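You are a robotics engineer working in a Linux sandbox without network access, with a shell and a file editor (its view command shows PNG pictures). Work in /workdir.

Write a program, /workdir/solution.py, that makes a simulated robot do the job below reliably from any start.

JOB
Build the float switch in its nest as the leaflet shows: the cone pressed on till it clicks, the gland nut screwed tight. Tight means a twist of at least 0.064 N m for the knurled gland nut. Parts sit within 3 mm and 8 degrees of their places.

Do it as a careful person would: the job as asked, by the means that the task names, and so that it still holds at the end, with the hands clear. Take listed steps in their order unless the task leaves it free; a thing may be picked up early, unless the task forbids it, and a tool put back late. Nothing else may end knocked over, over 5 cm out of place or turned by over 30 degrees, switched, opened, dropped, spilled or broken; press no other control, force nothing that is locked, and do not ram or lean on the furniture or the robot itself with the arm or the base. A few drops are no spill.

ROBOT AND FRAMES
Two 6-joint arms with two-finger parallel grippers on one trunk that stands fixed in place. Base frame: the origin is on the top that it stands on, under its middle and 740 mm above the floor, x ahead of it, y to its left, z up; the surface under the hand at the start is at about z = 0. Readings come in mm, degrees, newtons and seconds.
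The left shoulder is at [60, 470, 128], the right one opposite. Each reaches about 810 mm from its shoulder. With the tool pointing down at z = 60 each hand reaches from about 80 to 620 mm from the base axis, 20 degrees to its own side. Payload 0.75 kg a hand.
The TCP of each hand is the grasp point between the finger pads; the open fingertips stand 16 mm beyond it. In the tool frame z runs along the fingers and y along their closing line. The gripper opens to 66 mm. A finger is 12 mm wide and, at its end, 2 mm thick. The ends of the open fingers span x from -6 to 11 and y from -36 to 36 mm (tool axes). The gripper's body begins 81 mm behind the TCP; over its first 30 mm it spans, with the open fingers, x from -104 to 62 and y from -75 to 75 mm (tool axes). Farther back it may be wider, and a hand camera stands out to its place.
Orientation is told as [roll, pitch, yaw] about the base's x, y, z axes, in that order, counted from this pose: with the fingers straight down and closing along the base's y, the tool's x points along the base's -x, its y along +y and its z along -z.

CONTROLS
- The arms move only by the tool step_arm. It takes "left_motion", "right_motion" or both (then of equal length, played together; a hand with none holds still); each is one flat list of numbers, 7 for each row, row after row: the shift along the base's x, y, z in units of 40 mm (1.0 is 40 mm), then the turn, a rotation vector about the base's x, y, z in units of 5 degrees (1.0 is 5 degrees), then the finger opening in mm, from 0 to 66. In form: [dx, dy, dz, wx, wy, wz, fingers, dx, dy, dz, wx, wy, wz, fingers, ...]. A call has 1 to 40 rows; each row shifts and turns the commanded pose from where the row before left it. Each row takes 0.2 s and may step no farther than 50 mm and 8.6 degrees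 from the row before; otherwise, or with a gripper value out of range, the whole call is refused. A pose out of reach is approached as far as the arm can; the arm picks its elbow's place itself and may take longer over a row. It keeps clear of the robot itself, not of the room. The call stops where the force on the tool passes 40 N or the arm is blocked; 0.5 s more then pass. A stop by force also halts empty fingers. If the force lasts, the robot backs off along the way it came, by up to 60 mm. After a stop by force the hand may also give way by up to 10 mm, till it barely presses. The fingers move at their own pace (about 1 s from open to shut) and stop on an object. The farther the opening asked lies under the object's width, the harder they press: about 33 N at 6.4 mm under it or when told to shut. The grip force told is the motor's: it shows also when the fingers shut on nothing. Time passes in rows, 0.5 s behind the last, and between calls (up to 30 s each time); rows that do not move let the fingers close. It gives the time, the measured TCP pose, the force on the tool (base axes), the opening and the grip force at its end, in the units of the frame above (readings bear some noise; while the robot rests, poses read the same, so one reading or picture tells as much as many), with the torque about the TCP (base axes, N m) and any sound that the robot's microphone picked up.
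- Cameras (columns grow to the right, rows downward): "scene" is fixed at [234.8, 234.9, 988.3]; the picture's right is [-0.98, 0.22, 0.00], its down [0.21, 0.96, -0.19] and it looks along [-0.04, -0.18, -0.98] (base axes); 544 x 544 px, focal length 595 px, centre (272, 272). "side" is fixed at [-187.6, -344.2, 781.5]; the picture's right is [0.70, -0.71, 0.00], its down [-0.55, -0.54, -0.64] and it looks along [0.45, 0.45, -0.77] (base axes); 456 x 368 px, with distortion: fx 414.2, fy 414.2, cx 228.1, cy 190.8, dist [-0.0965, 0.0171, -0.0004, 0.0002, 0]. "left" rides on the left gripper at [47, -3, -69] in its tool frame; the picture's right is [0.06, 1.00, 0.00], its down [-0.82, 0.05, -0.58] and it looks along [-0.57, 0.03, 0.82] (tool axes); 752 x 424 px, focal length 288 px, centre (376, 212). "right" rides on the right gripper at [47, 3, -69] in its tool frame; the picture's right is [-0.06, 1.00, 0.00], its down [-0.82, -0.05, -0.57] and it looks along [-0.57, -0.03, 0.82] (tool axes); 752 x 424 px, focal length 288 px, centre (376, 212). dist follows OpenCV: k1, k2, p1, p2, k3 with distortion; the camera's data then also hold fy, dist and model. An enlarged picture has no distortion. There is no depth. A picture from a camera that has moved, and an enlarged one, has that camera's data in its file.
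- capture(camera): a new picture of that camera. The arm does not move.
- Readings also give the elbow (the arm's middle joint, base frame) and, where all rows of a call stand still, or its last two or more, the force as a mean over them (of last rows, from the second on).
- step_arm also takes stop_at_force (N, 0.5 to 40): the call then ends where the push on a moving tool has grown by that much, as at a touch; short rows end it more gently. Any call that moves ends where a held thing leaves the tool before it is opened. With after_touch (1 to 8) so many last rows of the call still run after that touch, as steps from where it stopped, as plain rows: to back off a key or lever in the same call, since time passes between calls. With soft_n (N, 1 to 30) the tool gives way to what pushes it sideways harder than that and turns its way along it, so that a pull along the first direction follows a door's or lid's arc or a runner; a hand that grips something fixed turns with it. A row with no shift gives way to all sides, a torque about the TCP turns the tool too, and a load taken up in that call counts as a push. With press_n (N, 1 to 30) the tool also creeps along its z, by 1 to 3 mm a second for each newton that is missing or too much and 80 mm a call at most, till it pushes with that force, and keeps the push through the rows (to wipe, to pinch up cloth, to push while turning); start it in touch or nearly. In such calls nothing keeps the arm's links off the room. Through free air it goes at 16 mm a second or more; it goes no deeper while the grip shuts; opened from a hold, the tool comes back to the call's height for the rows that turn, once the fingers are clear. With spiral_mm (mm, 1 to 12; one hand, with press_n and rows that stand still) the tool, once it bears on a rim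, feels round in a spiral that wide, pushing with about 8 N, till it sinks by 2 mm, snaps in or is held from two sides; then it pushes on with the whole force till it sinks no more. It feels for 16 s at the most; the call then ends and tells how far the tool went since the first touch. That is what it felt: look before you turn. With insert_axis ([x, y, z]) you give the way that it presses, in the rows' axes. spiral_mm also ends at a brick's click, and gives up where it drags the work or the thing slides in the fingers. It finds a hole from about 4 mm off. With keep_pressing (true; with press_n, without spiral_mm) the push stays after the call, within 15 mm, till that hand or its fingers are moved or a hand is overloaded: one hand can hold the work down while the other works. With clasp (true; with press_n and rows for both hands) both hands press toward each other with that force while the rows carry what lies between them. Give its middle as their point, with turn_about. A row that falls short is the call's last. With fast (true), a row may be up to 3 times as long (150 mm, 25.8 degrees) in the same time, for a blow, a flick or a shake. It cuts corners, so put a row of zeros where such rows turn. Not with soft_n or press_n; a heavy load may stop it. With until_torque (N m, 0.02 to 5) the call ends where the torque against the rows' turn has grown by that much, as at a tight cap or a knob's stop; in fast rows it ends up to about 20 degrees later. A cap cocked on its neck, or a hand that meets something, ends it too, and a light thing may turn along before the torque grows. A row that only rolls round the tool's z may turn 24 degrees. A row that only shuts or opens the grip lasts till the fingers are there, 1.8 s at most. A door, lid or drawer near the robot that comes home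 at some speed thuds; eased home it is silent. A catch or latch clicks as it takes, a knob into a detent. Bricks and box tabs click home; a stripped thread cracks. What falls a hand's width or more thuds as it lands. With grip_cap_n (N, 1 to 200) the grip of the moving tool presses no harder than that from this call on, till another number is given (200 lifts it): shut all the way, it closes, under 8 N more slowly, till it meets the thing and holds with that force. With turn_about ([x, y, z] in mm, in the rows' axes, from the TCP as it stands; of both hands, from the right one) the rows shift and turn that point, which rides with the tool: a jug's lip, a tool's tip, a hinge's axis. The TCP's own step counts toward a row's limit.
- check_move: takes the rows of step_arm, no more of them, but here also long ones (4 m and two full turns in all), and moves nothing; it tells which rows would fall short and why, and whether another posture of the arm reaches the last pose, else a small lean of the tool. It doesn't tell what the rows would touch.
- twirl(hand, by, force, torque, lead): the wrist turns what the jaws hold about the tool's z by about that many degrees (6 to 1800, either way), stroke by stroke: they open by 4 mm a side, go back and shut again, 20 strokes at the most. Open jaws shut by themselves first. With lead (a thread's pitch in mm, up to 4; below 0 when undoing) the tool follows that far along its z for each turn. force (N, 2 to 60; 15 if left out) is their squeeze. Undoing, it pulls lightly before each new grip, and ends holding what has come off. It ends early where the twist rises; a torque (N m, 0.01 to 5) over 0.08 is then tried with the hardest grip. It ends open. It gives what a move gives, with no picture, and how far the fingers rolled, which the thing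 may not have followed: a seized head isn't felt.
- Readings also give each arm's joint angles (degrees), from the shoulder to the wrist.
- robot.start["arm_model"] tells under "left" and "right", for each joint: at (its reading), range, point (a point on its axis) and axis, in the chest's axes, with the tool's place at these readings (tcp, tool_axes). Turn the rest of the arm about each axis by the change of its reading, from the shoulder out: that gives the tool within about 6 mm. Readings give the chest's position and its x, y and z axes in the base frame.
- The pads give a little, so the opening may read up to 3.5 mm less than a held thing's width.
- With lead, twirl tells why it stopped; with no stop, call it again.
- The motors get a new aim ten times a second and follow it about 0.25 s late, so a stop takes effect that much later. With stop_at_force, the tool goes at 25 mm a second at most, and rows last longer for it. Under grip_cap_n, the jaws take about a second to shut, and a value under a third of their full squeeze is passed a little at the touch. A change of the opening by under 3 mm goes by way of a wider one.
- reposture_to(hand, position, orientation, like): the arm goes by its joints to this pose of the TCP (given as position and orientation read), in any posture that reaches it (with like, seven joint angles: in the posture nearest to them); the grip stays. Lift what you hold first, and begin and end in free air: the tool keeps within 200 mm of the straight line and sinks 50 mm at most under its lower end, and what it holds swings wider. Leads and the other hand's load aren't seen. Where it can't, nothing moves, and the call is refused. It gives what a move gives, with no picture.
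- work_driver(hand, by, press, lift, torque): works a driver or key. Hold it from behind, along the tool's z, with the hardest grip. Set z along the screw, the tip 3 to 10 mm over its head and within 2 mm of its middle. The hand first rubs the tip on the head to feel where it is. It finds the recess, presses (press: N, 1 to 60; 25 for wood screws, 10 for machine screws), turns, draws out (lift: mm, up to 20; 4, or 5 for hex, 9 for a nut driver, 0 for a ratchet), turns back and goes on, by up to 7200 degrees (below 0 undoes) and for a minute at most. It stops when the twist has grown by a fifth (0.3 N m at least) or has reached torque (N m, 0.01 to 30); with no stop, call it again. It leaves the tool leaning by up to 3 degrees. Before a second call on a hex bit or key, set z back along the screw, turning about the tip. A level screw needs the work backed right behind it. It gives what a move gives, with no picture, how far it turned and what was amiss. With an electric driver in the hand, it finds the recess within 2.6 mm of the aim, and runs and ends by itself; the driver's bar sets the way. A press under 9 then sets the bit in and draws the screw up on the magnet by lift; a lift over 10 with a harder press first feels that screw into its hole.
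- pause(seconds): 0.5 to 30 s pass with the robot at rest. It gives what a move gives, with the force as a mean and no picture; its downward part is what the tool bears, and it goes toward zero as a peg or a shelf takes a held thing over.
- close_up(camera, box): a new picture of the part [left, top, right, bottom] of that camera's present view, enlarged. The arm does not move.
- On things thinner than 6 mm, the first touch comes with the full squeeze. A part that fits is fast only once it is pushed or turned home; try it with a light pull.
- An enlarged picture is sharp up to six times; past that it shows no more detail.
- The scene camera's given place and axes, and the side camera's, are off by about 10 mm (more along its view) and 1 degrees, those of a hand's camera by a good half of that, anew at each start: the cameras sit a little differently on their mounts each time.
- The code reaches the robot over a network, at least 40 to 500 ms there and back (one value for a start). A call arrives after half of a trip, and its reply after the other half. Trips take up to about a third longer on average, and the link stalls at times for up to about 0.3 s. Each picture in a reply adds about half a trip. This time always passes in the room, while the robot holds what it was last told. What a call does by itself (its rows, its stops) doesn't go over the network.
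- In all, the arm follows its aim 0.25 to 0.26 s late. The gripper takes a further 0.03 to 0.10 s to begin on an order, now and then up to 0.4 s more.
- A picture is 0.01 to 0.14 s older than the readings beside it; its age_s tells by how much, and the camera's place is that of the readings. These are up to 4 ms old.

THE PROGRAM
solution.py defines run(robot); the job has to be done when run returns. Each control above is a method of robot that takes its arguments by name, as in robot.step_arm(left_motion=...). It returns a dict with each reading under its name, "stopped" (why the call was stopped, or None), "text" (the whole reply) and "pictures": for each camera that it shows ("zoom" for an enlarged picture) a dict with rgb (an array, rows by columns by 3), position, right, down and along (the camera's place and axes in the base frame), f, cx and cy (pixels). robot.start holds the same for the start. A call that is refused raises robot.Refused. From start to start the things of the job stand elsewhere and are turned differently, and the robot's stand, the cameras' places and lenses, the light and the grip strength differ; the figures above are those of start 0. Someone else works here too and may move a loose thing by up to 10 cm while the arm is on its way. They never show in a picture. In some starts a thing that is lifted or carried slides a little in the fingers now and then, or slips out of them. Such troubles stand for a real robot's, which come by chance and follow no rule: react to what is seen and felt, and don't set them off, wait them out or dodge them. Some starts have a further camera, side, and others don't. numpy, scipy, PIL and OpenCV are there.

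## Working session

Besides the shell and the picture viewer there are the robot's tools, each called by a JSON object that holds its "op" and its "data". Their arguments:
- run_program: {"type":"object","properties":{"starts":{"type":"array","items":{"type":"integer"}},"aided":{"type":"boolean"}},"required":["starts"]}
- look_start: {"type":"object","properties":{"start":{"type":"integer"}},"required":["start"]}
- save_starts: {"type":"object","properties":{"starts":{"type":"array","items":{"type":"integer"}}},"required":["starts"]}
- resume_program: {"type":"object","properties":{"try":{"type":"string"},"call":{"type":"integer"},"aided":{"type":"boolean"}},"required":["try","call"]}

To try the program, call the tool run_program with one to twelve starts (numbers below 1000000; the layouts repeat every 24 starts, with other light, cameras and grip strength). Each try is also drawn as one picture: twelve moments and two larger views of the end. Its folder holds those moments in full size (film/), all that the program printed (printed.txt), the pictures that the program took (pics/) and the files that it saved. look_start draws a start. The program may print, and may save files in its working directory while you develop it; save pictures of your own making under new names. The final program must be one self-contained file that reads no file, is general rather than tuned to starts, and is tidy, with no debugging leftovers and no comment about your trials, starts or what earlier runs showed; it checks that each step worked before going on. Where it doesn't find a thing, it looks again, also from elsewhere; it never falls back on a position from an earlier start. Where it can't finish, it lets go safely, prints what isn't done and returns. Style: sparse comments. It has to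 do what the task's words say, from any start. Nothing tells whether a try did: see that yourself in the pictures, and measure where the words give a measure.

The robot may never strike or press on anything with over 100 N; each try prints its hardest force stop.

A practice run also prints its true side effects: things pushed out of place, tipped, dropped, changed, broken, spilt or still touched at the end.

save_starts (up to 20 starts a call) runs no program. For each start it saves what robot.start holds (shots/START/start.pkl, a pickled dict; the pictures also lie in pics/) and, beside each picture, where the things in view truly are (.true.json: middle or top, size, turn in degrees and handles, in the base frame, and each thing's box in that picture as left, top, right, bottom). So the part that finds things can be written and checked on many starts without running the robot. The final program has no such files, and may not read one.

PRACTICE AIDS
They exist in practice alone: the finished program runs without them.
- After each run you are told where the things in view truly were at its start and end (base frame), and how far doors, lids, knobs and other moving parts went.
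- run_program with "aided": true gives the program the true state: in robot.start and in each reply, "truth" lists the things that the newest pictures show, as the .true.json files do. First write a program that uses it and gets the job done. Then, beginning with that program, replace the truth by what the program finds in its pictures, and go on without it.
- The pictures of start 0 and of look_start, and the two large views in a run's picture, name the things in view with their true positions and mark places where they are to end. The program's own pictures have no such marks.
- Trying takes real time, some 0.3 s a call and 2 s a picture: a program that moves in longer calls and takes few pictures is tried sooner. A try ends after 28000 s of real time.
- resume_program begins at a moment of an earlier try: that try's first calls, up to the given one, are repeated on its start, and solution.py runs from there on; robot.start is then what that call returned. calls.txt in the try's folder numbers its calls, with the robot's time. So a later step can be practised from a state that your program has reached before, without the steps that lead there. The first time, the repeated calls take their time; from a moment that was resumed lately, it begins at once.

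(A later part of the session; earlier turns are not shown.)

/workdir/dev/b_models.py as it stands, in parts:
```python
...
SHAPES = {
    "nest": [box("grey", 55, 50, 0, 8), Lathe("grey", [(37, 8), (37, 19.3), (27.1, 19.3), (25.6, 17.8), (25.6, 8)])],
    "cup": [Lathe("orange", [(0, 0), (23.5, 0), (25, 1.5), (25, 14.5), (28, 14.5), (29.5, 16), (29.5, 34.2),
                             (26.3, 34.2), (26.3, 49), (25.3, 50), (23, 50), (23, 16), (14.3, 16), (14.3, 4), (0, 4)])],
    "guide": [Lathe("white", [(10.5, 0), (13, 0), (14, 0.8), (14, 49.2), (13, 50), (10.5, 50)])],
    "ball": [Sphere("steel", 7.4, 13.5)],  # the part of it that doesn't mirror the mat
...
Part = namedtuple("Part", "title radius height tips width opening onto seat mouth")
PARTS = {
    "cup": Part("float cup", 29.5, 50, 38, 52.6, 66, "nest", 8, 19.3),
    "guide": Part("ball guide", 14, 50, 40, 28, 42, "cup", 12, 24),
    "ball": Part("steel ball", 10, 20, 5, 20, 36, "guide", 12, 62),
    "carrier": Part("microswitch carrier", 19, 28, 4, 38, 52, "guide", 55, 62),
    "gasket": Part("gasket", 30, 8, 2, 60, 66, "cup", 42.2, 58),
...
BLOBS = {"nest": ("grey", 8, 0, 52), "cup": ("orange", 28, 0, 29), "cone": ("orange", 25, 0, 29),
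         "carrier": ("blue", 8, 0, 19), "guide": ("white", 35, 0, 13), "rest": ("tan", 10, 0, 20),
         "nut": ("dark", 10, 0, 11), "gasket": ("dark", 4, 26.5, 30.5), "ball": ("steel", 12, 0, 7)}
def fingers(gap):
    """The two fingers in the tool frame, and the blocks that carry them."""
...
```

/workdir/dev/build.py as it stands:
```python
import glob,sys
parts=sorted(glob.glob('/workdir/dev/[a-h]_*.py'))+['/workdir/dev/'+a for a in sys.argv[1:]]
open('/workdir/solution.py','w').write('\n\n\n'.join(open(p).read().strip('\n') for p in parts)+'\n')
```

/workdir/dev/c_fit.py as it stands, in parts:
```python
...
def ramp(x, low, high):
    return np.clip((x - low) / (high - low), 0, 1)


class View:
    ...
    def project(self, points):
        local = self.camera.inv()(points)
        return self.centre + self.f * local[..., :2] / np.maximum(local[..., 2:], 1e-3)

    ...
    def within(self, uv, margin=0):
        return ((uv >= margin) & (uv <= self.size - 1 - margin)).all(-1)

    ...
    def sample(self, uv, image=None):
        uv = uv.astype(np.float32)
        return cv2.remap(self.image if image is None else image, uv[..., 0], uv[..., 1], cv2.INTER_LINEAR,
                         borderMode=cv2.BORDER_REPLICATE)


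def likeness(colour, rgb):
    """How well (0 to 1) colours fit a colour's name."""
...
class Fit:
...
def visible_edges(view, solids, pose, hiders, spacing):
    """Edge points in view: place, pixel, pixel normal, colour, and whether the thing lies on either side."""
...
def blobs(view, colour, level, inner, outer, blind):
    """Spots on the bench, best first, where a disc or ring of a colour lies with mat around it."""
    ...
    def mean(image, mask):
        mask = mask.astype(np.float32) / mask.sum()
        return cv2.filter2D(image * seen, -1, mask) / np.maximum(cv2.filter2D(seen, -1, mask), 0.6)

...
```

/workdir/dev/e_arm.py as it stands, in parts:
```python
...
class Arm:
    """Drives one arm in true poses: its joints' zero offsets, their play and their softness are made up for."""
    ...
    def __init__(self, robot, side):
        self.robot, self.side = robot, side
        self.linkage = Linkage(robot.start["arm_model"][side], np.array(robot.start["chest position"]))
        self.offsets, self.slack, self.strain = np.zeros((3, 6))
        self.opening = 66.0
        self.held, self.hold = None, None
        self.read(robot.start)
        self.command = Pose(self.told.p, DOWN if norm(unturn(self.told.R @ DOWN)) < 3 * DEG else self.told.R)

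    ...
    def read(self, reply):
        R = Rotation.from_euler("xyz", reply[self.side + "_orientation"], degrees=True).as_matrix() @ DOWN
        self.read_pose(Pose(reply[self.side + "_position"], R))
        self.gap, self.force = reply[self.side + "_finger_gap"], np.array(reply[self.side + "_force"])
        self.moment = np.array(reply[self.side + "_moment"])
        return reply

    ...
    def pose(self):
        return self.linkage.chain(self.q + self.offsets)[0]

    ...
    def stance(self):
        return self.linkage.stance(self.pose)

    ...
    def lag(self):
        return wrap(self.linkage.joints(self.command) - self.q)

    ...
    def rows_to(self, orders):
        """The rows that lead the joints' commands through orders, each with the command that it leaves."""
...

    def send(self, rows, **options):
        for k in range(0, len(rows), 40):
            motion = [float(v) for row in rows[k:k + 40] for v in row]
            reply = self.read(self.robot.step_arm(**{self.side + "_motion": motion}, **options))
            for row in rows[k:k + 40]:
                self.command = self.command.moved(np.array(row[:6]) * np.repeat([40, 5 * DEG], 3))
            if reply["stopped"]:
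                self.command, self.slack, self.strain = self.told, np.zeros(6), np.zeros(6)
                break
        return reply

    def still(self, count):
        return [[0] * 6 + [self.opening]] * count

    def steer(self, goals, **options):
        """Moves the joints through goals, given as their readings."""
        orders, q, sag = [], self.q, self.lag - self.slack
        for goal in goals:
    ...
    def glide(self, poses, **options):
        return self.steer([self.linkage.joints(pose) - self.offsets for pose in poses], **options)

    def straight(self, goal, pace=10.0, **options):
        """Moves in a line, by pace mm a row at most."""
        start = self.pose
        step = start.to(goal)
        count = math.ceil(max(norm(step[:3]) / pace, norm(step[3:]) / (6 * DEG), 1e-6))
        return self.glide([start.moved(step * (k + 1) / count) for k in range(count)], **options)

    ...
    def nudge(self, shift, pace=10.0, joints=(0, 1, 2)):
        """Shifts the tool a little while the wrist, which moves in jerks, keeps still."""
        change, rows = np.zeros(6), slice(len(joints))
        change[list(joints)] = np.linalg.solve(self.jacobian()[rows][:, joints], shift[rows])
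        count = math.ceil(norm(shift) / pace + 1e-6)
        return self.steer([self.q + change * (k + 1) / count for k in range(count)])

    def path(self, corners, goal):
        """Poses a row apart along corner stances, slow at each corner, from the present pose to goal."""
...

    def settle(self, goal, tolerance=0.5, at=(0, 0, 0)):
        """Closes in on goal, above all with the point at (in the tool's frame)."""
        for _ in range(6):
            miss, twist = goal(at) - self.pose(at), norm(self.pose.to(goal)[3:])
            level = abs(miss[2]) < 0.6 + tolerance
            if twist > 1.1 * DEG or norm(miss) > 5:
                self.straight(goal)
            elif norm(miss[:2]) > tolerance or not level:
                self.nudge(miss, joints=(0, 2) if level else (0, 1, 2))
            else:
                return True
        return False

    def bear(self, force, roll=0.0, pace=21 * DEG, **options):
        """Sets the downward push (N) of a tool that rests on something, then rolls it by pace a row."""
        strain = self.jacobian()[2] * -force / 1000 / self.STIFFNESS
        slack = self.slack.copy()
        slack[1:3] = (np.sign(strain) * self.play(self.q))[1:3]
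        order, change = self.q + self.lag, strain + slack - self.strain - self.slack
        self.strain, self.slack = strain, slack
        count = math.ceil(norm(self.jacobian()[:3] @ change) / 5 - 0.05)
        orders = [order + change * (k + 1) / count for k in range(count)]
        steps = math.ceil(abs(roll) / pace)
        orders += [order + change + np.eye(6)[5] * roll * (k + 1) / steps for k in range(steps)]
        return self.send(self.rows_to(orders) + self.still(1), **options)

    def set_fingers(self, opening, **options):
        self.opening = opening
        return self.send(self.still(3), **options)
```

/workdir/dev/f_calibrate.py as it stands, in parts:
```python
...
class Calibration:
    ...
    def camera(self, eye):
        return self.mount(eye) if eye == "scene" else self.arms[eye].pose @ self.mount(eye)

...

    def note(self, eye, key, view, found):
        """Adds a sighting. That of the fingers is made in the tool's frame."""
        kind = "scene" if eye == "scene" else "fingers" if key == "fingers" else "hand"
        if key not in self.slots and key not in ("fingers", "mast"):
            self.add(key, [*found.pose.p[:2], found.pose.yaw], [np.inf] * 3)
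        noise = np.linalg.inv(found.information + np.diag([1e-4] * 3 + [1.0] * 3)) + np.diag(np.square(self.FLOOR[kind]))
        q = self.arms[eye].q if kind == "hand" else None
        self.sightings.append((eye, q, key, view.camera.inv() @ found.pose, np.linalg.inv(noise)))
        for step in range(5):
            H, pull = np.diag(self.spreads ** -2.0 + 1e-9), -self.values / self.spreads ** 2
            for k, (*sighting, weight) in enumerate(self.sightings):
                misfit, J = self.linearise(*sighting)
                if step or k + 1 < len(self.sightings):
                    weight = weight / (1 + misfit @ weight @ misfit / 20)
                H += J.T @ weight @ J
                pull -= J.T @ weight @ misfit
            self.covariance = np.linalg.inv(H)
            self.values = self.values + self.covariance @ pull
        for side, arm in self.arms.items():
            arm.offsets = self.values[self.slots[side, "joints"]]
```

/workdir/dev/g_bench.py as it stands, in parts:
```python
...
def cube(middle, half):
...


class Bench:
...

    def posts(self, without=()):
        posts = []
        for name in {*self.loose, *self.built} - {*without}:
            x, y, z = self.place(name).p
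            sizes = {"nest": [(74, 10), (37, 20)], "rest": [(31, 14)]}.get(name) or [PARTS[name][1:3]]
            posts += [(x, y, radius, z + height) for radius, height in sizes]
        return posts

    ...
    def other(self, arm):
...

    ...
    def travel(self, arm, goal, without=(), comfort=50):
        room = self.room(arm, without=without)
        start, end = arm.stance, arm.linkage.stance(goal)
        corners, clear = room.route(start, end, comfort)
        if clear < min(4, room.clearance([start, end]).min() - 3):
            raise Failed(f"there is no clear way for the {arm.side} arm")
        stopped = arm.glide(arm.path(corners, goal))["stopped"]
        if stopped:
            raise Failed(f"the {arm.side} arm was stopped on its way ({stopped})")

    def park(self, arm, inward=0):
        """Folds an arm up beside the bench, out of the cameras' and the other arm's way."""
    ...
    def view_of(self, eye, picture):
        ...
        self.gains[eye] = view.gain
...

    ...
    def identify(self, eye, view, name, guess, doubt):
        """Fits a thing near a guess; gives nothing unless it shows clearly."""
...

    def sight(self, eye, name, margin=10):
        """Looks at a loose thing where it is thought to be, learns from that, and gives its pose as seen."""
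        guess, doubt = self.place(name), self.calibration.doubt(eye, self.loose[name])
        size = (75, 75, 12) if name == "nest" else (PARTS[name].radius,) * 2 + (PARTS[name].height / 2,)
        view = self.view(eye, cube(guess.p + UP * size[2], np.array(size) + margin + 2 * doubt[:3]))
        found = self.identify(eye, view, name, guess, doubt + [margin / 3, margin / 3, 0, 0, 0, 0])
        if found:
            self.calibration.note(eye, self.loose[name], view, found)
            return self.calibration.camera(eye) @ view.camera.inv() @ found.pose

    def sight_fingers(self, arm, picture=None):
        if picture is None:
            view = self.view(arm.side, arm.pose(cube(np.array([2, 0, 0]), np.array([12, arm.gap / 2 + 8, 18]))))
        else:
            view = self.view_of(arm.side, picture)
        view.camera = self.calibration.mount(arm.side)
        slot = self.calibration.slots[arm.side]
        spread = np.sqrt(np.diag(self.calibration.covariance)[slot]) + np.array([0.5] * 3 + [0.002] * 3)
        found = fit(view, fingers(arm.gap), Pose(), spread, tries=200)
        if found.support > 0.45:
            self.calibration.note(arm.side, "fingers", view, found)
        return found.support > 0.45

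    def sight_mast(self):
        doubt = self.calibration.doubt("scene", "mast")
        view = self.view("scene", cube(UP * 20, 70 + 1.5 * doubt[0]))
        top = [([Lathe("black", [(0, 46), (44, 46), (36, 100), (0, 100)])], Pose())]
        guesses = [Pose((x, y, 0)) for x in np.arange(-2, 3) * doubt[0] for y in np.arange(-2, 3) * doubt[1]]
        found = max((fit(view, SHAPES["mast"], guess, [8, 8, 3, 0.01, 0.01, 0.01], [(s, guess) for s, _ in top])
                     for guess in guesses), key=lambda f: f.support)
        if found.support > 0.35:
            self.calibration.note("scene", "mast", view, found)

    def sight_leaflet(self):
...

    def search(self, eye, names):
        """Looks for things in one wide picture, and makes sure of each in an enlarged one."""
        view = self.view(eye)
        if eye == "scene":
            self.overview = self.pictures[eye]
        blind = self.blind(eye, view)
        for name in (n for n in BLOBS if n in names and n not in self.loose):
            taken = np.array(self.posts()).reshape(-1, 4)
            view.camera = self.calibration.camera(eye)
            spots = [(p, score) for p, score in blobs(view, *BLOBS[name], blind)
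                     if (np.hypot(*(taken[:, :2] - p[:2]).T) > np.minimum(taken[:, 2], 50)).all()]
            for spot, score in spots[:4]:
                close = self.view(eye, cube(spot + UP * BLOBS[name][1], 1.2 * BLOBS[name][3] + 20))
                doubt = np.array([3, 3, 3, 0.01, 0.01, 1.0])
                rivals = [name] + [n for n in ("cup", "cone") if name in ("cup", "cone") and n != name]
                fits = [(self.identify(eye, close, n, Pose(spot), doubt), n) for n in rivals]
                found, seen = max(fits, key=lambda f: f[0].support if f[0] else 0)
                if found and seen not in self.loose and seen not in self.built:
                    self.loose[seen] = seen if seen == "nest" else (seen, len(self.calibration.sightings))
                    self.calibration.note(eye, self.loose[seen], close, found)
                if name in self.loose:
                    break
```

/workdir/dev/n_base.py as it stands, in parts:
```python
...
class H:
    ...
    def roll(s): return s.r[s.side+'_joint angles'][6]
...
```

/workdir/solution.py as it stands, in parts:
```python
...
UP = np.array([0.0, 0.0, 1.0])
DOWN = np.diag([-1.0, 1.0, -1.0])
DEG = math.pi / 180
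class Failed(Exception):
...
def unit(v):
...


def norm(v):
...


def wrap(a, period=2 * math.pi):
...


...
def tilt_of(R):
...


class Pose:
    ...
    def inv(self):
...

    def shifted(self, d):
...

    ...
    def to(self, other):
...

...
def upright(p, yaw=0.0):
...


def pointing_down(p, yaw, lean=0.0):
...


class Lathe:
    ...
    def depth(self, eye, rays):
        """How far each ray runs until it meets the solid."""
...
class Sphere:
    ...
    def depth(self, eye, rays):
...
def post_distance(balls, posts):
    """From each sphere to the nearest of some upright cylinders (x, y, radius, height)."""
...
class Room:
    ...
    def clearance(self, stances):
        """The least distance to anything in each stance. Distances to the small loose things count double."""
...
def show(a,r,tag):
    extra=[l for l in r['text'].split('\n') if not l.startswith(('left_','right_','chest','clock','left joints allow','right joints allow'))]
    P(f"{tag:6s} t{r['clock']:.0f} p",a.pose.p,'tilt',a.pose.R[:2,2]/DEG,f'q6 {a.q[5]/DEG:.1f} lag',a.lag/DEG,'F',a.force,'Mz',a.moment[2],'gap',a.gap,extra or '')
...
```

View /workdir/pics/a.png

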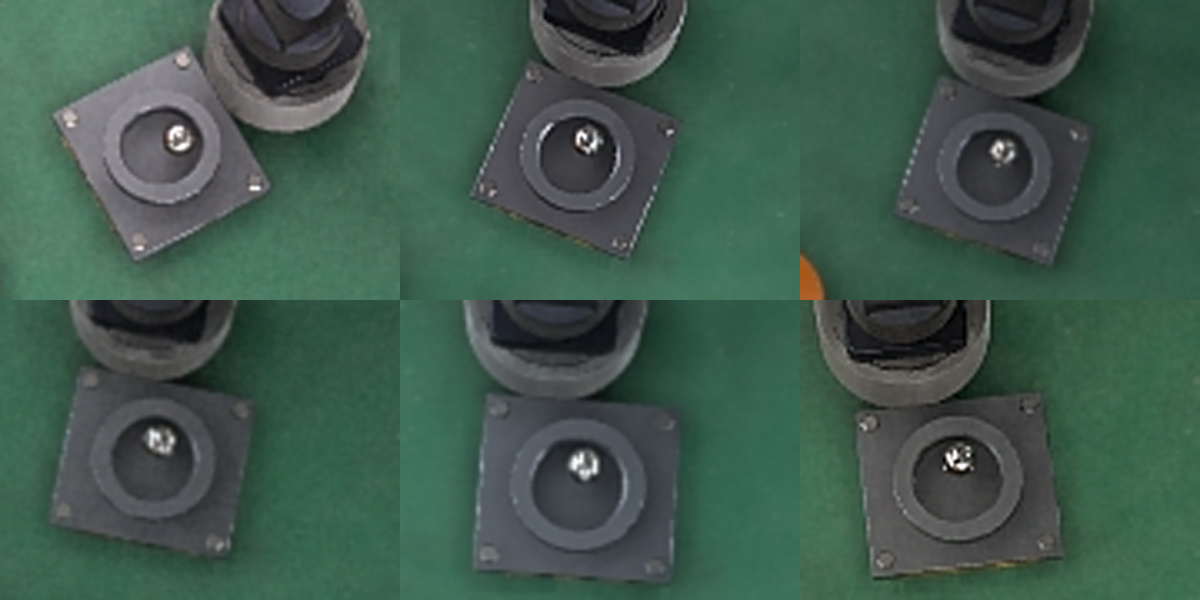

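```bash
cd /workdir; python3 - <<'EOF'
import re
def sub(p,a,b):
    s=open(p).read(); assert s.count(a)==1,(p,a,s.count(a)); open(p,'w').write(s.replace(a,b))
def cut(p,a,b,new):
    s=open(p).read(); i=s.index(a); j=s.index(b,i) if b else len(s); open(p,'w').write(s[:i]+new+s[j:])

# arm
p='dev/e_arm.py'
cut(p,'    def send(','    def still(','''    def send(self, rows, **options):
        for k in range(0, len(rows), 40):
            motion = [float(v) for row in rows[k:k + 40] for v in row]
            reply = self.read(self.robot.step_arm(**{self.side + "_motion": motion}, **options))
            self.heard |= "snap" in reply["text"] or "click" in reply["text"]
            line = [self.command]
            for row in rows[k:k + 40]:
                step = np.array(row[:6]) * np.repeat([40, 5 * DEG], 3)
                line += [line[-1].moved(step * (n + 1) / 8) for n in range(8)] if reply["stopped"] else [line[-1].moved(step)]
            if reply["stopped"]:
                # After a stop the command stays on the rows' line, as far along as the tool got.
                self.command = min(line, key=lambda pose: norm(pose.to(self.told) * np.repeat([1, 100], 3)))
                return False
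            self.command = line[-1]
        return True

''')
sub(p,'        self.held, self.hold = None, None\n','        self.held, self.hold, self.heard = None, None, False\n')
sub(p,'''        self.moment = np.array(reply[self.side + "_moment"])
''','''        self.twist = reply[self.side + "_moment"][2]
''')
cut(p,'    def settle(','    def bear(','''    def settle(self, goal, tolerance, at=(0, 0, 0), slop=1.5):
        """Closes in on goal with the point at (in the tool's frame). It may end too low by slop."""
        for attempt in range(7):
            miss, twist = goal(at) - self.pose(at), norm(self.pose.to(goal)[3:])
            level = -1.0 < miss[2] < slop
            if norm(miss) > 6 or twist > (1.0 + 0.2 * attempt) * DEG:
                self.straight(goal)
            elif norm(miss[:2]) > tolerance or not level:
                self.nudge(miss, joints=(0, 2) if level else (0, 1, 2))
            else:
                return
        if norm(goal(at) - self.pose(at)) > 5:
            raise Failed(f"the {self.side} hand doesn't get to its place")

''')
sub(p,'''    def set_fingers(self, opening, **options):
        self.opening = opening
        return self.send(self.still(3), **options)''','''    def set_fingers(self, opening):
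        self.opening = opening
        self.send(self.still(2))''')

sub('dev/b_models.py','"ball": Part("steel ball", 10, 20, 5, 20, 36,','"ball": Part("steel ball", 10, 20, 5, 20, 31,')

p='dev/f_calibrate.py'
sub(p,'def note(self, eye, key, view, found):','def note(self, eye, key, camera, found):')
sub(p,'view.camera.inv() @ found.pose','camera.inv() @ found.pose')

p='dev/g_bench.py'
sub(p,'''        stopped = arm.glide(arm.path(corners, goal))["stopped"]
        if stopped:
            raise Failed(f"the {arm.side} arm was stopped on its way ({stopped})")
''','''        if not arm.glide(arm.path(corners, goal)):
            raise Failed(f"the {arm.side} arm was stopped on its way")
''')
sub(p,'self.calibration.note(arm.side, "fingers", view, found)','self.calibration.note(arm.side, "fingers", view.camera, found)')
sub(p,'self.calibration.note("scene", "mast", view, found)','self.calibration.note("scene", "mast", view.camera, found)')
cut(p,'    def sight(self','    def sight_fingers','''    def enter(self, eye, name, camera, found, anew):
        if anew:
            self.loose[name] = name if name == "nest" else (name, len(self.calibration.sightings))
        self.calibration.note(eye, self.loose[name], camera, found)

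    def sight(self, eye, name, margin):
        """Looks at a loose thing where it is thought to be, learns from that, and gives its pose as seen."""
        if name in self.built:
            nest = self.sight(eye, "nest", 3)
            return nest and upright(nest.p, nest.yaw) @ self.built[name]
        guess, doubt = self.place(name), self.calibration.doubt(eye, self.loose[name])
        size = (75, 75, 12) if name == "nest" else (PARTS[name].radius,) * 2 + (PARTS[name].height / 2,)
        view = self.view(eye, cube(guess.p + UP * size[2], np.array(size) + margin + 2 * doubt[:3]))
        found = self.identify(eye, view, name, guess, doubt + [margin / 3, margin / 3, 0, 0, 0, 0])
        if found:
            moved = name != "nest" and norm((found.pose.p - guess.p)[:2] / doubt[:2]) > 5
            self.enter(eye, name, view.camera, found, moved)
            return self.calibration.camera(eye) @ view.camera.inv() @ found.pose

''')
cut(p,'    def search(',None,'''    def sight_nest_floor(self, eye):
        """The ball shows bright on the nest's dark floor, if it lies there."""
        nest = self.place("nest")
        view = self.view(eye, cube(nest.p + UP * 15, 40))
        grid = np.stack(np.meshgrid(*[np.arange(-48, 49) / 2] * 2, [21.5]), -1)[:, :, 0]
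        light = view.sample(view.project(nest(grid)))[..., 1]
        radius = np.hypot(grid[..., 0], grid[..., 1])
        bright = ramp(light / np.median(light[radius < 24]), 1.3, 1.8) * (radius < 24)
        disc = (radius[33:-33, 33:-33] < 7.5).astype(float)
        score = cv2.filter2D(bright.astype(float), -1, disc / disc.sum()) * (radius < 16)
        if score.max() > 0.3:
            self.built["ball"] = Pose(grid[score > 0.93 * score.max()].mean(0) * [1, 1, 0] + UP * 8)

    def search(self, eye):
        """Looks for the missing things in one wide picture, and makes sure of each in an enlarged one."""
        view = self.view(eye)
        if eye == "scene":
            self.overview = self.pictures[eye]
        blind = self.blind(eye, view)
        for name in BLOBS:
            if name == "ball" and self.missing(name) and "nest" in self.loose and not self.built:
                self.sight_nest_floor(eye)
            if not self.missing(name):
                continue
            taken = np.array(self.posts()).reshape(-1, 4) * [1, 1, 0.7, 1]
            view.camera = self.calibration.camera(eye)
            looks = 0
            for spot, _ in blobs(view, *BLOBS[name], blind):
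                if (np.hypot(*(taken[:, :2] - spot[:2]).T) < taken[:, 2]).any():
                    continue
                close = self.view(eye, cube(spot + UP * BLOBS[name][1], 1.2 * BLOBS[name][3] + 20))
                doubt = np.array([3, 3, 3, 0.01, 0.01, 1.0]) * ([1] * 6 if eye == "scene" else [2.5, 2.5, 2, 3, 3, 1])
                rivals = ("cup", "cone") if name in ("cup", "cone") else (name,)
                fits = [(self.identify(eye, close, n, Pose(spot), doubt), n) for n in rivals]
                found, seen = max(fits, key=lambda f: f[0].support if f[0] else 0)
                if found and self.missing(seen):
                    self.enter(eye, seen, close.camera, found, True)
                taken, looks = np.vstack([taken, [*spot[:2], 12, 0]]), looks + 1
                if not self.missing(name) or looks == 4:
                    break

    def lookouts(self):
        """Names cameras to search with: the one above, with the arms out of its way, then the hands' over the bench."""
        for inward in self.PARKINGS:
            for arm in sorted(self.arms.values(), key=lambda a: -self.room(a).clearance(a.stance)[0]):
                self.park(arm, inward)
            yield "scene"
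        for arm in self.arms.values():
            self.park(self.other(arm))
            for bearing, radius in ((25, 330), (55, 250), (55, 420), (85, 400), (85, 250), (115, 380)):
                bearing = -math.copysign(bearing * DEG, arm.linkage.shoulder[1])
                stances = np.array([(bearing, radius, z, roll * DEG, 0) for z in (230, 300) for roll in (0, -60, 60)])
                clear = self.room(arm).clearance(stances)
                if clear.max() > 40:
                    self.travel(arm, arm.linkage.pose(stances[np.argmax(clear > 40)]), comfort=70)
                    yield arm.side

    def survey(self, names):
        for eye in self.lookouts():
            self.search(eye)
            if not any(map(self.missing, names)):
                return

    def free_spots(self):
        """Places where the mat lies bare, those near the nest first."""
        view = self.view_of("scene", self.overview)
        spots = np.stack(np.meshgrid(np.arange(0, 450, 35), np.arange(-385, 400, 35), [0.0]), -1).reshape(-1, 3)
        uv = view.project(spots[:, None] + 45 * np.array([(x, y, 0) for x in (-1, 0, 1) for y in (-1, 0, 1)]))
        bare = ((likeness("mat", view.sample(uv)) > 0.5) & view.within(uv)).all(1)
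        spots = spots[bare & (post_distance(np.column_stack([spots, spots[:, 2]]), self.posts() + self.fixed) > 60)]
        return sorted(spots, key=lambda spot: norm(spot - self.place("nest").p))
''')
sub(p,'''    def posts(self, without=()):''','''    def missing(self, name):
        return name not in {*self.loose, *self.built, *(arm.held for arm in self.arms.values())}

    def posts(self, without=()):''')
EOF
cat > dev/h_job.py <<'EOF'
# ---------------------------------------------------------------- the job

YAWS = np.arange(36) * 10 * DEG
LEANS = np.array([0, 12, -12, 24, -24, 34, -34]) * DEG
PITCH = 1.5
FREE_TURN = 5.7 * 360 * DEG  # the nut runs this far down the stub before it can bear
TWIST = 0.10  # N m beyond the friction of wrist and thread
CREEP = 5 * DEG  # the float turns along by about this much while the nut is screwed on


def grip_pose(name, place, yaw, lean):
    tips = PARTS[name].tips + 4 * abs(math.sin(lean))
    return pointing_down(place.p + UP * tips, yaw, lean) @ Pose((0 if name == "nut" else -1.5, 0, -16))


class Job:
    def __init__(self, robot):
        self.bench = Bench(robot)
        self.practised, self.tried, self.done = set(), [], []
        self.arm = self.bench.arms["left"]

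    # -- getting to know the bench

    def begin(self):
        bench = self.bench
        bench.sight_mast()
        bench.sight_leaflet()
        for arm in bench.arms.values():
            bench.sight_fingers(arm, bench.pictures[arm.side])
        bench.survey(["nest", *PARTS])
        if bench.missing("nest"):
            raise Failed("the nest isn't to be seen")

    def practise(self, arm):
        """Looks at the nest from three sides, which shows the errors of this arm's joints and camera."""
        bench, taken, seen = self.bench, [], 0
        for far in (140, 105, 105, 170, 130, 200):
            poses = [pointing_down(bench.place("nest").p + UP * 10, yaw, lean) @ Pose((-5, 0, -far))
                     for yaw in YAWS for lean in LEANS]
            stances = np.array([arm.linkage.stance(pose) for pose in poses])
            clear = bench.room(arm).clearance(stances)
            novelty = np.min([abs(wrap(stances[:, 3] - s[3])) + 2 * abs(stances[:, 4] - s[4]) for s in taken] or [0], 0)
            merit = np.minimum(clear, 35 if seen else 60) + 12 * np.minimum(novelty, 2) - 20 * abs(stances[:, 4])
            k = np.argmax(np.where(clear > 15, merit, clear - 100))
            if clear[k] < 10:
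                continue
            bench.travel(arm, poses[k], comfort=50 if seen else 70)
            if not taken:
                bench.sight_fingers(arm)
            taken.append(stances[k])
            seen += bool(bench.sight(arm.side, "nest", 3))
            if seen == 3:
                self.practised.add(arm.side)
                bench.sight_leaflet()
                return
        raise Failed(f"the {arm.side} hand's camera doesn't make out the nest")

    # -- choosing a grip

    def clearances(self, arm, name, poses, rises, without):
        """The least clearance of each pose on its way straight up."""
        room = self.bench.room(arm, PARTS[name].opening, (None, None), without, alone=True)
        stances = np.array([arm.linkage.stance(pose) for pose in poses])
        return np.min([room.clearance(stances + [0, 0, rise, 0, 0]) for rise in rises], 0)

    def pick_clearances(self, arm, name, place, lean):
        poses = [grip_pose(name, place, yaw, lean) for yaw in YAWS]
        if name not in self.bench.built:
            return self.clearances(arm, name, poses, (0, 12, 25, 50), [name])
        off_centre = place.p - self.bench.place("nest").p
        beside = np.array([36 - 5 * abs(off_centre[:2] @ pose.R[:2, 1]) for pose in poses])
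        return np.minimum(self.clearances(arm, name, poses, (0, 12, 25, 50), [name, "nest"]), beside)

    def seat(self, name):
        return self.bench.place("nest") @ upright(UP * PARTS[name].seat, CREEP)

    def hover(self, name):
        """How far over its seat a part clears what is built."""
        return max([20] + [PARTS[n].seat + PARTS[n].height for n in self.done]) + 14 - PARTS[name].seat

    def fit_clearances(self, arm, name, poses):
        rise = self.hover(name)
        return self.clearances(arm, name, poses, (0, rise / 2, rise), ["nest", *self.bench.built])

    def sweep(self, arm):
        """The widest run of rolls, first and last, in which a hand can turn the nut."""
        rolls = np.arange(155, -156, -10) * DEG
        bearing = arm.linkage.stance(self.seat("nut"))[0]
        poses = [grip_pose("nut", self.seat("nut"), bearing + roll, 0) for roll in rolls]
        runs, count = ndimage.label(self.fit_clearances(arm, "nut", poses) > 12)
        rolls = max([rolls[:1]] + [rolls[runs == k + 1] for k in range(count)], key=len)
        return rolls[0], rolls[-1]

    def choose(self, name, place, to_fit=True):
        """The grip (arm, yaw, lean) that leaves most room at the part and at the nest, and that room."""
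        options = []
        for arm in self.bench.arms.values():
            for lean in LEANS[:1 if to_fit and name in ("cone", "nut") else None]:
                room = pick = self.pick_clearances(arm, name, place, lean)
                if to_fit and pick.max() > -50:
                    there = self.fit_clearances(arm, name, [grip_pose(name, self.seat(name), y, lean) for y in YAWS])
                    steps = round((self.seat(name).yaw - place.yaw) / (10 * DEG))
                    turned = np.maximum(np.roll(there, -steps), np.roll(there, 18 - steps))
                    room = np.minimum(pick, turned if name == "carrier" else there.max())
                    if name == "nut":
                        room = np.minimum(room, 12 * (np.subtract(*self.sweep(arm)) - 0.5))
                merit = np.minimum(room, 30) + 0.05 * pick - 30 * abs(lean) + 2 * (arm.side in self.practised)
                for tried in self.tried:
                    if tried[0] is arm:
                        merit = merit - 12 * np.exp(-(wrap(YAWS - tried[1]) / 0.6) ** 2)
                k = np.argmax(merit)
                options.append((merit[k], room[k], (arm, YAWS[k], lean)))
        _, room, grip = max(options, key=lambda option: option[0])
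        return grip, room

    # -- picking up and setting down

    def pick(self, name, to_fit=True):
        """Picks a part up. Tells whether the grip will also do at the nest."""
        bench, part = self.bench, PARTS[name]
        while True:
            if bench.missing(name):
                bench.survey([name])
            if bench.missing(name):
                raise Failed(f"the {part.title} isn't to be seen")
            planned = bench.place(name)
            (arm, yaw, lean), room = self.choose(name, planned, to_fit)
            if to_fit and room < 6:
                return self.pick(name, False)
            if room < 0:
                raise Failed(f"no hand gets at the {part.title}")
            self.arm = arm
            bench.park(bench.other(arm))
            if arm.side in self.practised:
                break
            self.practise(arm)
        self.tried.append((arm, yaw))
        arm.opening = part.opening
        over = part.height - part.tips
        bench.travel(arm, grip_pose(name, planned, yaw, lean).shifted(UP * max(over + 28, 62 - part.tips)))
        place = self.look_at(arm, name, 20)
        if norm((place.p - planned.p)[:2]) > 20:
            raise Failed(f"the {part.title} has been moved")
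        arm.settle(grip_pose(name, place, yaw, lean).shifted(UP * (over + 7)), 2.0, slop=3)
        place = self.look_at(arm, name, 4)
        goal = grip_pose(name, place, yaw, lean)
        arm.settle(goal.shifted(UP * (over + 4)), 1.2, slop=6)
        arm.straight(goal.shifted(UP), 6)
        arm.settle(goal, 0.9)
        arm.set_fingers(0)
        hold = arm.pose.inv() @ upright(place.p, place.yaw)
        arm.held, arm.hold = name, hold.shifted([0, -hold(UP * part.tips)[1], 0])
        bench.loose.pop(name, None)
        bench.built.pop(name, None)
        self.check_hold(arm)
        arm.straight(arm.pose.shifted(UP * 25), 8)
        self.check_hold(arm)
        return to_fit

    def look_at(self, arm, name, margin):
        place = self.bench.sight(arm.side, name, margin)
        if not place:
            self.bench.loose.pop(name, None)
            raise Failed(f"the {PARTS[name].title} isn't where it was")
        return place

    def check_hold(self, arm):
        part = PARTS[arm.held]
        if not part.width - 5 < arm.gap < part.width + 2:
            arm.held = None
            raise Failed(f"the {part.title} isn't in the fingers")

    def feel_hold(self, arm, view=None):
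        """Measures how the part lies in the fingers."""
        name, part = arm.held, PARTS[arm.held]
        self.check_hold(arm)
        if name == "ball":
            return
        view = view or self.bench.view(arm.side, (arm.pose @ arm.hold)(cube(UP * part.height / 2, part.radius + 15)))
        tool, seen = arm.pose, view.camera
        hiders = [(solids, tool.inv() @ pose) for solids, pose in self.bench.hiders(arm.side, name, tool.p)]
        view.camera = tool.inv() @ seen
        found = max((fit(view, SHAPES[name], arm.hold, np.array([2, 0.7, 2, 0.012, 0.04, 0.02]) * wide, hiders, 80)
                     for wide in (1, [2.5, 1, 2.5, 1, 3, 3])), key=lambda f: f.support)
        view.camera = seen
        if found.support > 0.3:
            arm.hold = found.pose

    def let_go(self, arm):
        part = PARTS[arm.held]
        arm.set_fingers(min(part.width + 7, 66))
        arm.held = None
        arm.straight(arm.pose.shifted(UP * (part.height - part.tips + 20)), 6)

    def set_down(self, arm):
        """Stands the held part on the mat, where it can be picked up for the nest."""
        bench, name, options = self.bench, arm.held, []
        self.feel_hold(arm)
        for spot in bench.free_spots()[:60:2]:
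            poses = [upright(spot, yaw) @ arm.hold.inv() for yaw in YAWS]
            clear = self.clearances(arm, name, poses, (0, 25, 50), [])
            clear = np.minimum(clear, 40) - 2 * abs(np.array([arm.linkage.stance(p)[3] for p in poses]) - arm.stance[3])
            room = min(clear.max(), self.choose(name, Pose(spot))[1]) if clear.max() > 10 else clear.max() - 100
            options.append((room, upright(spot, YAWS[np.argmax(clear)])))
            if room > 25:
                break
        room, place = max(options or [(-999, None)], key=lambda option: option[0])
        if room < -100:
            raise Failed(f"there is no room to set the {PARTS[name].title} down")
        bench.travel(arm, place.shifted(UP * 25) @ arm.hold.inv())
        self.feel_hold(arm)
        arm.settle(place.shifted(UP * 5) @ arm.hold.inv(), 3.0, slop=4)
        arm.straight(place.shifted(-UP * 1.5) @ arm.hold.inv(), 2)
        self.check_hold(arm)
        felt = Fit(upright((arm.pose @ arm.hold).p * [1, 1, 0], place.yaw), information=np.diag([0.3, 0.3, 0, 0, 0, 300]))
        bench.enter(arm.side, name, bench.calibration.camera(arm.side), felt, True)
        self.let_go(arm)
        self.look_at(arm, name, 12)

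    # -- fitting

    def landmark(self, arm, view, names, target, name):
        """Gives the seat of the named part as this arm sees it, going by the first of some things that shows well."""
        bench = self.bench
        shift = target.p - self.seat(name).p
        for mark in names:
            place = bench.place(mark)
            found = fit(view, SHAPES[mark], place.shifted(shift), [2.5, 2.5, 0.7, 0.005, 0.005, 0.01],
                        bench.hiders(arm.side, mark, place.p), 80)
            if found.support > 0.35 and found.count > 60:
                level = min(PARTS[name].mouth - place.p[2], 20 if mark == "nest" else PARTS[mark].height)
                x, y, _ = found.pose(UP * level)
                return Pose((x, y, PARTS[name].seat + (found.pose.p - place.p)[2] / 2), target.R)

    def take_aim(self, arm, target):
        """Looks at the held part and at what it goes into."""
        name, part = arm.held, PARTS[arm.held]
        foot = (arm.pose @ arm.hold).p
        around = np.vstack([cube(foot + UP * part.height / 2, np.array([part.radius + 6] * 2 + [part.height / 2])),
                            cube(target.p * [1, 1, 0] + UP * 15, np.array([50, 50, 8]))])
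        view = self.bench.view(arm.side, around)
        self.feel_hold(arm, view)
        marks = [n for n in dict.fromkeys([part.onto, "cup", "nest"]) if n == "nest" or n in self.done]
        target = self.landmark(arm, view, marks, target, name)
        if not target:
            raise Failed(f"the seat of the {part.title} doesn't show")
        return target

    def bring(self, arm):
        """Carries the held part over its seat. Gives the seat's pose."""
        name, seat = arm.held, self.seat(arm.held)
        yaws = seat.yaw + np.array([0, math.pi]) if name == "carrier" else YAWS
        poses = [upright(seat.p, yaw) @ arm.hold.inv() for yaw in yaws]
        rolls = np.array([arm.linkage.stance(pose)[3] for pose in poses])
        clear = self.fit_clearances(arm, name, poses)
        merit = np.minimum(clear, 45) - 2 * abs(rolls - arm.stance[3])
        if name == "nut":
            merit = -abs(rolls - self.sweep(arm)[0]) - 10 * (clear < 12)
        target = upright(seat.p, yaws[np.argmax(merit)])
        self.bench.travel(arm, target.shifted(UP * self.hover(name)) @ arm.hold.inv())
        return self.take_aim(arm, target)

    def line_up(self, arm, target):
        """Holds the part just over the mouth of its seat, upright and centred."""
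        name, part = arm.held, PARTS[arm.held]
        above = UP * (part.mouth - part.seat + 3.5)
        if self.hover(name) > above[2] + 15:
            arm.settle(target.shifted(UP * self.hover(name)) @ arm.hold.inv(), 1.5, arm.hold.p, 4)
        for tolerance in (1.0, 0.5, 0.5):
            arm.settle(target.shifted(above) @ arm.hold.inv(), tolerance, arm.hold.p, 2)
            before = target.p - arm.hold.p
            target = self.take_aim(arm, target)
            if norm(target.p - arm.hold.p - before) < 1.5:
                break
        arm.settle(target.shifted(above) @ arm.hold.inv(), 0.8 if name == "ball" else 0.45, arm.hold.p, 2.5)
        return target

    def insert(self, arm, target):
        """Lowers the part into its seat. Tells whether it got there."""
        name, part = arm.held, PARTS[arm.held]
        end = {"ball": part.mouth - 2, "nut": part.mouth - 2}.get(name, part.seat) - part.seat

        def short():
            return (arm.pose @ arm.hold).p[2] - target.p[2] - end

        arm.heard = False
        mouth = target.shifted(UP * (part.mouth - part.seat - 1.5))
        arm.nudge(mouth.p - (arm.pose @ arm.hold).p, 1.5)
        if name != "ball":
            arm.straight(target.shifted(UP * (end - 1)) @ arm.hold.inv(), 2.5)
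        for force in {"ball": (), "cone": (12, 22), "nut": (4,)}.get(name, (3, 8)):
            if arm.heard if name == "cone" else short() < 1.0:
                break
            arm.bear(force)
        if arm.strain.any():
            arm.bear(0)
        self.feel_hold(arm)
        return arm.heard if name == "cone" else short() < 2.8

    def fit_in(self, arm):
        name, part = arm.held, PARTS[arm.held]
        target = self.bring(arm)
        for _ in range(3):
            target = self.line_up(arm, target)
            if self.insert(arm, target):
                break
            arm.straight(target.shifted(UP * (part.mouth - part.seat + 6)) @ arm.hold.inv(), 4)
            target = self.take_aim(arm, target)
        else:
            raise Failed(f"the {part.title} doesn't go home")
        if name == "nut":
            self.tighten(arm, target)
        self.let_go(arm)
        self.bench.built[name] = upright(UP * part.seat, CREEP)
        self.inspect(arm, name, target)
        self.done.append(name)

    def inspect(self, arm, name, target):
        """Makes sure that a part sits in its place."""
        bench, part = self.bench, PARTS[name]
        view = bench.view(arm.side, cube(target.p + UP * part.height / 2, max(part.radius + 15, 40)))
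        if name == "ball":
            mouth = target.shifted(UP * (part.mouth - part.seat))
            ring = np.array([(math.cos(a), math.sin(a), 0) for a in YAWS])
            bore = np.vstack([mouth(ring * r) for r in (2, 4, 6, 8.5)])
            deep = np.isfinite(Sphere("steel", 9, 10).depth(view.camera.p - target.p, unit(bore - view.camera.p)))
            inner, rim = (view.sample(view.project(p)[None])[0, :, 1] for p in (bore[deep], mouth(ring * 12)))
            good = np.median(inner) > 0.3 * np.median(rim)
        else:
            found = fit(view, SHAPES[name], target, [2, 2, 3, 0.04, 0.04, 0.05], bench.hiders(arm.side, name, target.p), 80)
            good = found.support > 0.3 and norm(found.pose.p - target.p) < 3.5 and tilt_of(found.pose.R) < 6 * DEG
        if not good:
            print(f"the {part.title} doesn't sit in its place")

    # -- the nut

    def tighten(self, arm, target):
        """Screws the nut down stroke by stroke. The hand's push keeps the float from turning in its nest."""
        first, last = self.sweep(arm)
        turned, near, running, twists = 0.0, False, [], []
        square = tilt_of(arm.pose.R @ DOWN) < 2.5 * DEG and norm(arm.hold.p[:2]) < 1.5
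        while turned < 1.6 * FREE_TURN:
            if turned or not square:
                arm.bear(0)
                arm.set_fingers(PARTS["nut"].width + 10)
                arm.bear(0, arm.stance[3] - first)
                foot = target.shifted(UP * PITCH * max(FREE_TURN - turned, 0) / (2 * math.pi))
                arm.settle(grip_pose("nut", foot, arm.stance[0] + first, 0), 1.0, slop=2)
                arm.set_fingers(0)
                self.check_hold(arm)
            if not near:
                arm.bear(14)
                before = arm.q[5]
                free = arm.bear(14, min(arm.stance[3] - last, FREE_TURN - turned), until_torque=0.07)
                turned += (arm.q[5] - before + 0.1) % (2 * math.pi) - 0.1
                near = not free or turned > FREE_TURN - 5 * DEG
                running.append(arm.twist)
            if near:
                arm.bear(20)
                while arm.stance[3] > last:
                    arm.send(arm.rows_to([arm.q + arm.lag + np.eye(6)[5] * 3.5 * DEG]))
                    turned += 3.5 * DEG
                    twists.append(arm.twist)
                    if len(twists) > 2 and np.mean(twists[-3:]) > min(np.median(running + twists), 0.08) + TWIST:
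                        arm.bear(0)
                        return
        arm.bear(0)
        raise Failed("the gland nut doesn't get tight")

    # -- the steps

    def back_off(self):
        """After a mishap: sets down what is held, and lifts the hand clear."""
        arm = self.arm
        if not arm.held:
            arm.set_fingers(max(arm.opening, min(arm.gap + 8, 66)))
        if arm.pose.p[2] < 150:
            arm.straight(arm.pose.shifted(UP * min(150 - arm.pose.p[2], 50)), 6)
        if arm.held:
            self.set_down(arm)

    def attempt(self, step):
        """Does a step, and after a mishap does it again."""
        self.tried = []
        for left in reversed(range(5)):
            try:
                return step()
            except Failed as mishap:
                if not left:
                    raise
                print(f"{mishap}; trying again")
            try:
                self.back_off()
            except Failed as mishap:
                print(mishap)

    def clear_nest(self):
        if "ball" in self.bench.built:
            self.pick("ball", False)
            self.set_down(self.arm)

    def add(self, name):
        for _ in range(3):
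            if self.pick(name):
                return self.fit_in(self.arm)
            self.set_down(self.arm)
        raise Failed(f"no grip on the {PARTS[name].title} will do at the nest")

    def run(self):
        self.attempt(self.begin)
        for name in PARTS:
            if name not in self.done:
                self.attempt(self.clear_nest) if name == "cup" else None
                self.attempt(lambda: self.add(name))
        self.bench.park(self.arm)


def run(robot):
    Job(robot).run()
EOF
cat > dev/z_debug.py <<'EOF'
import pickle, time, os, traceback, builtins
np.set_printoptions(precision=2, suppress=True, linewidth=200)
_out = open('log.txt', 'w', buffering=1)
def _p(*a): builtins.print(*a, file=_out)
_fit, _locate, _n, _calls, _clock = fit, locate, [0], [0], [0]
def _name(solids): return next((k for k, v in SHAPES.items() if v is solids), 'fingers')
_last = {}
def _flush():
    if _last:
        view = _last['view']; im = np.clip(view.image[:, :, ::-1], 0, 255).astype(np.uint8).copy(); y = 14
        keep = view.camera
        for k, (solids, r, hiders, sc, cam) in _last['fits'].items():
            view.camera = cam
            for u in visible_edges(view, solids, r.pose, hiders, 6.0)[1]:
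                x0, y0 = int(round(u[0])), int(round(u[1])); im[y0:y0 + 1, x0:x0 + 1] = (0, 255, 255) if r.support > .3 else (255, 0, 255)
            t = f"{k} sup {r.support:.2f} n {r.count} loc {sc:.2f}"
            cv2.putText(im, t, (4, y), 0, .55, (255, 255, 255), 1); y += 17
            _p(f"   [{_last['n']}] {t} at {r.pose.p} tilt {r.pose.R[:2, 2] / DEG} yaw {r.pose.yaw / DEG:.0f}")
        view.camera = keep
        cv2.putText(im, str(_last['n']), (im.shape[1] - 50, 20), 0, .7, (0, 255, 255), 2)
        cv2.imwrite(f"v{_last['n']:03d}.jpg", im, [1, 88]); _last.clear()
def _enter(view):
    if _last.get('view') is not view:
        _flush(); _n[0] += 1; _last.update(view=view, fits={}, n=_n[0], sc={})
def locate(view, solids, guess, reach, hiders=()):
    _enter(view); p, s = _locate(view, solids, guess, reach, hiders); k = _name(solids); _last['sc'][k] = s
    _last['fits'].setdefault(k, (solids, Fit(p), hiders, s, view.camera)); return p, s
def fit(view, solids, guess, spread, hiders=(), tries=40):
    _enter(view); r = _fit(view, solids, guess, spread, hiders, tries); k = _name(solids)
    if k not in _last['fits'] or r.support >= _last['fits'][k][1].support: _last['fits'][k] = (solids, r, hiders, _last['sc'].get(k, 0), view.camera)
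    return r
def log(*a): _flush(); _p(*a)
def print(*a): log('!!', *a); builtins.print(*a)
class _Robot:
    Refused = None
    def __init__(s, robot): s.r = robot; s.start = robot.start; s.Refused = robot.Refused
    def __getstate__(s): return {}
    def __getattr__(s, k):
        if k.startswith('__') or k == 'r': raise AttributeError(k)
        def call(**o):
            r = getattr(s.r, k)(**o); _calls[0] += 1; _clock[0] = r.get('clock', _clock[0]); s.last = r
            extra = [l for l in r['text'].split('\n') if l and not l.startswith(('left_', 'right_', 'chest', 'clock', 'left joints allow', 'right joints allow'))]
            if k == 'step_arm' and (r['stopped'] or extra): log('   >>', _calls[0], extra)
            return r
        return call
def _fmt(v):
    if isinstance(v, Arm): return v.side
    if isinstance(v, Pose): return f'{v.p}'
    if isinstance(v, (tuple, list)): return '(' + ', '.join(map(_fmt, v)) + ')'
    if isinstance(v, (float, np.floating)): return f'{v:.2f}'
    return str(v) if isinstance(v, (str, int, bool, np.bool_, type(None), np.ndarray)) else '.'
def _trace(cls, name, after=None, before=None):
    if not hasattr(cls, name): return
    f = getattr(cls, name)
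    def g(self, *a, **k):
        if before: before(self, *a)
        c0 = _calls[0]
        try: r = f(self, *a, **k)
        except Failed as e: log(f'{name}{_fmt(a)} FAILED {e} #{_calls[0]} t{_clock[0]:.0f}'); raise
        log(f'{name}{_fmt(a)} -> {_fmt(r)}', after(self, r, *a) if after else '', f'#{_calls[0]}(+{_calls[0] - c0}) t{_clock[0]:.0f}'); return r
    setattr(cls, name, g)
_U = np.array([1, 1, 1, DEG, DEG, DEG])
def _save(job, *a):
    log('==', *a, f'#{_calls[0]} t{_clock[0]:.0f}'); pickle.dump((job, _calls[0], _n[0]), open(f'state_{_calls[0]}.pkl', 'wb'))
def _hold(j, r, arm, *a): return f'gap {arm.gap} F {arm.force} foot {(arm.pose @ arm.hold).p} tilt {(arm.pose @ arm.hold).R[:2, 2] / DEG}' if arm.hold else ''
for _m in ('choose', 'practise', 'take_aim', 'set_down', 'inspect', 'sweep_', 'back_off', 'tighten'): _trace(Job, _m)
_trace(Job, 'pick', lambda j, r, *a: f'gap {j.arm.gap} offsets {j.arm.offsets / DEG}')
for _m in ('line_up', 'insert'): _trace(Job, _m, _hold)
_trace(Job, 'add', before=_save); _trace(Job, 'fit_in', before=_save)
_trace(Bench, 'survey', lambda b, r, *a: {k: b.place(k).p.round().tolist() for k in {**b.loose, **b.built}})
_trace(Bench, 'travel', lambda b, r, arm, goal, *a: f'miss {arm.pose.to(goal) / _U} stance {arm.stance / [DEG, 1, 1, DEG, DEG]}')
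_trace(Arm, 'settle', lambda arm, r, goal, tol, at=(0, 0, 0), *a: f'miss {goal(at) - arm.pose(at)} {arm.pose.to(goal)[3:] / DEG}')
_trace(Arm, 'bear', lambda arm, r, *a: f'z {arm.pose.p[2]:.1f} F {arm.force} Mz {arm.twist} q6 {arm.q[5] / DEG:.0f} lag {arm.lag / DEG}')
_steps, _steer = [], Arm.steer
def steer(self, goals, **o):
    before = self.q, self.slack.copy(), self.lag
    r = _steer(self, goals, **o); _steps.append((self.side, len(goals), *before, goals[-1], self.q, self.slack.copy(), self.lag, self.twist)); return r
Arm.steer = steer
_send = Arm.send
def send(self, rows, **o):
    r = _send(self, rows, **o)
    if len(rows) == 1 and self.strain.any(): _p(f'     twist {self.twist} lag6 {self.lag[5] / DEG:.2f}')
    return r
Arm.send = send
_run = run
def run(robot):
    try: _run(_Robot(robot))
    except Exception: log(traceback.format_exc()); builtins.print(traceback.format_exc()[-600:])
    finally: _flush(); pickle.dump(_steps, open('steps.pkl', 'wb'))
EOF
python3 dev/build.py z_debug.py; cd /tmp && python3 -c "
exec(open('/workdir/solution.py').read())"; python3 -m pyflakes /workdir/solution.py 2>/dev/null | head
```

```text
(no output)
```

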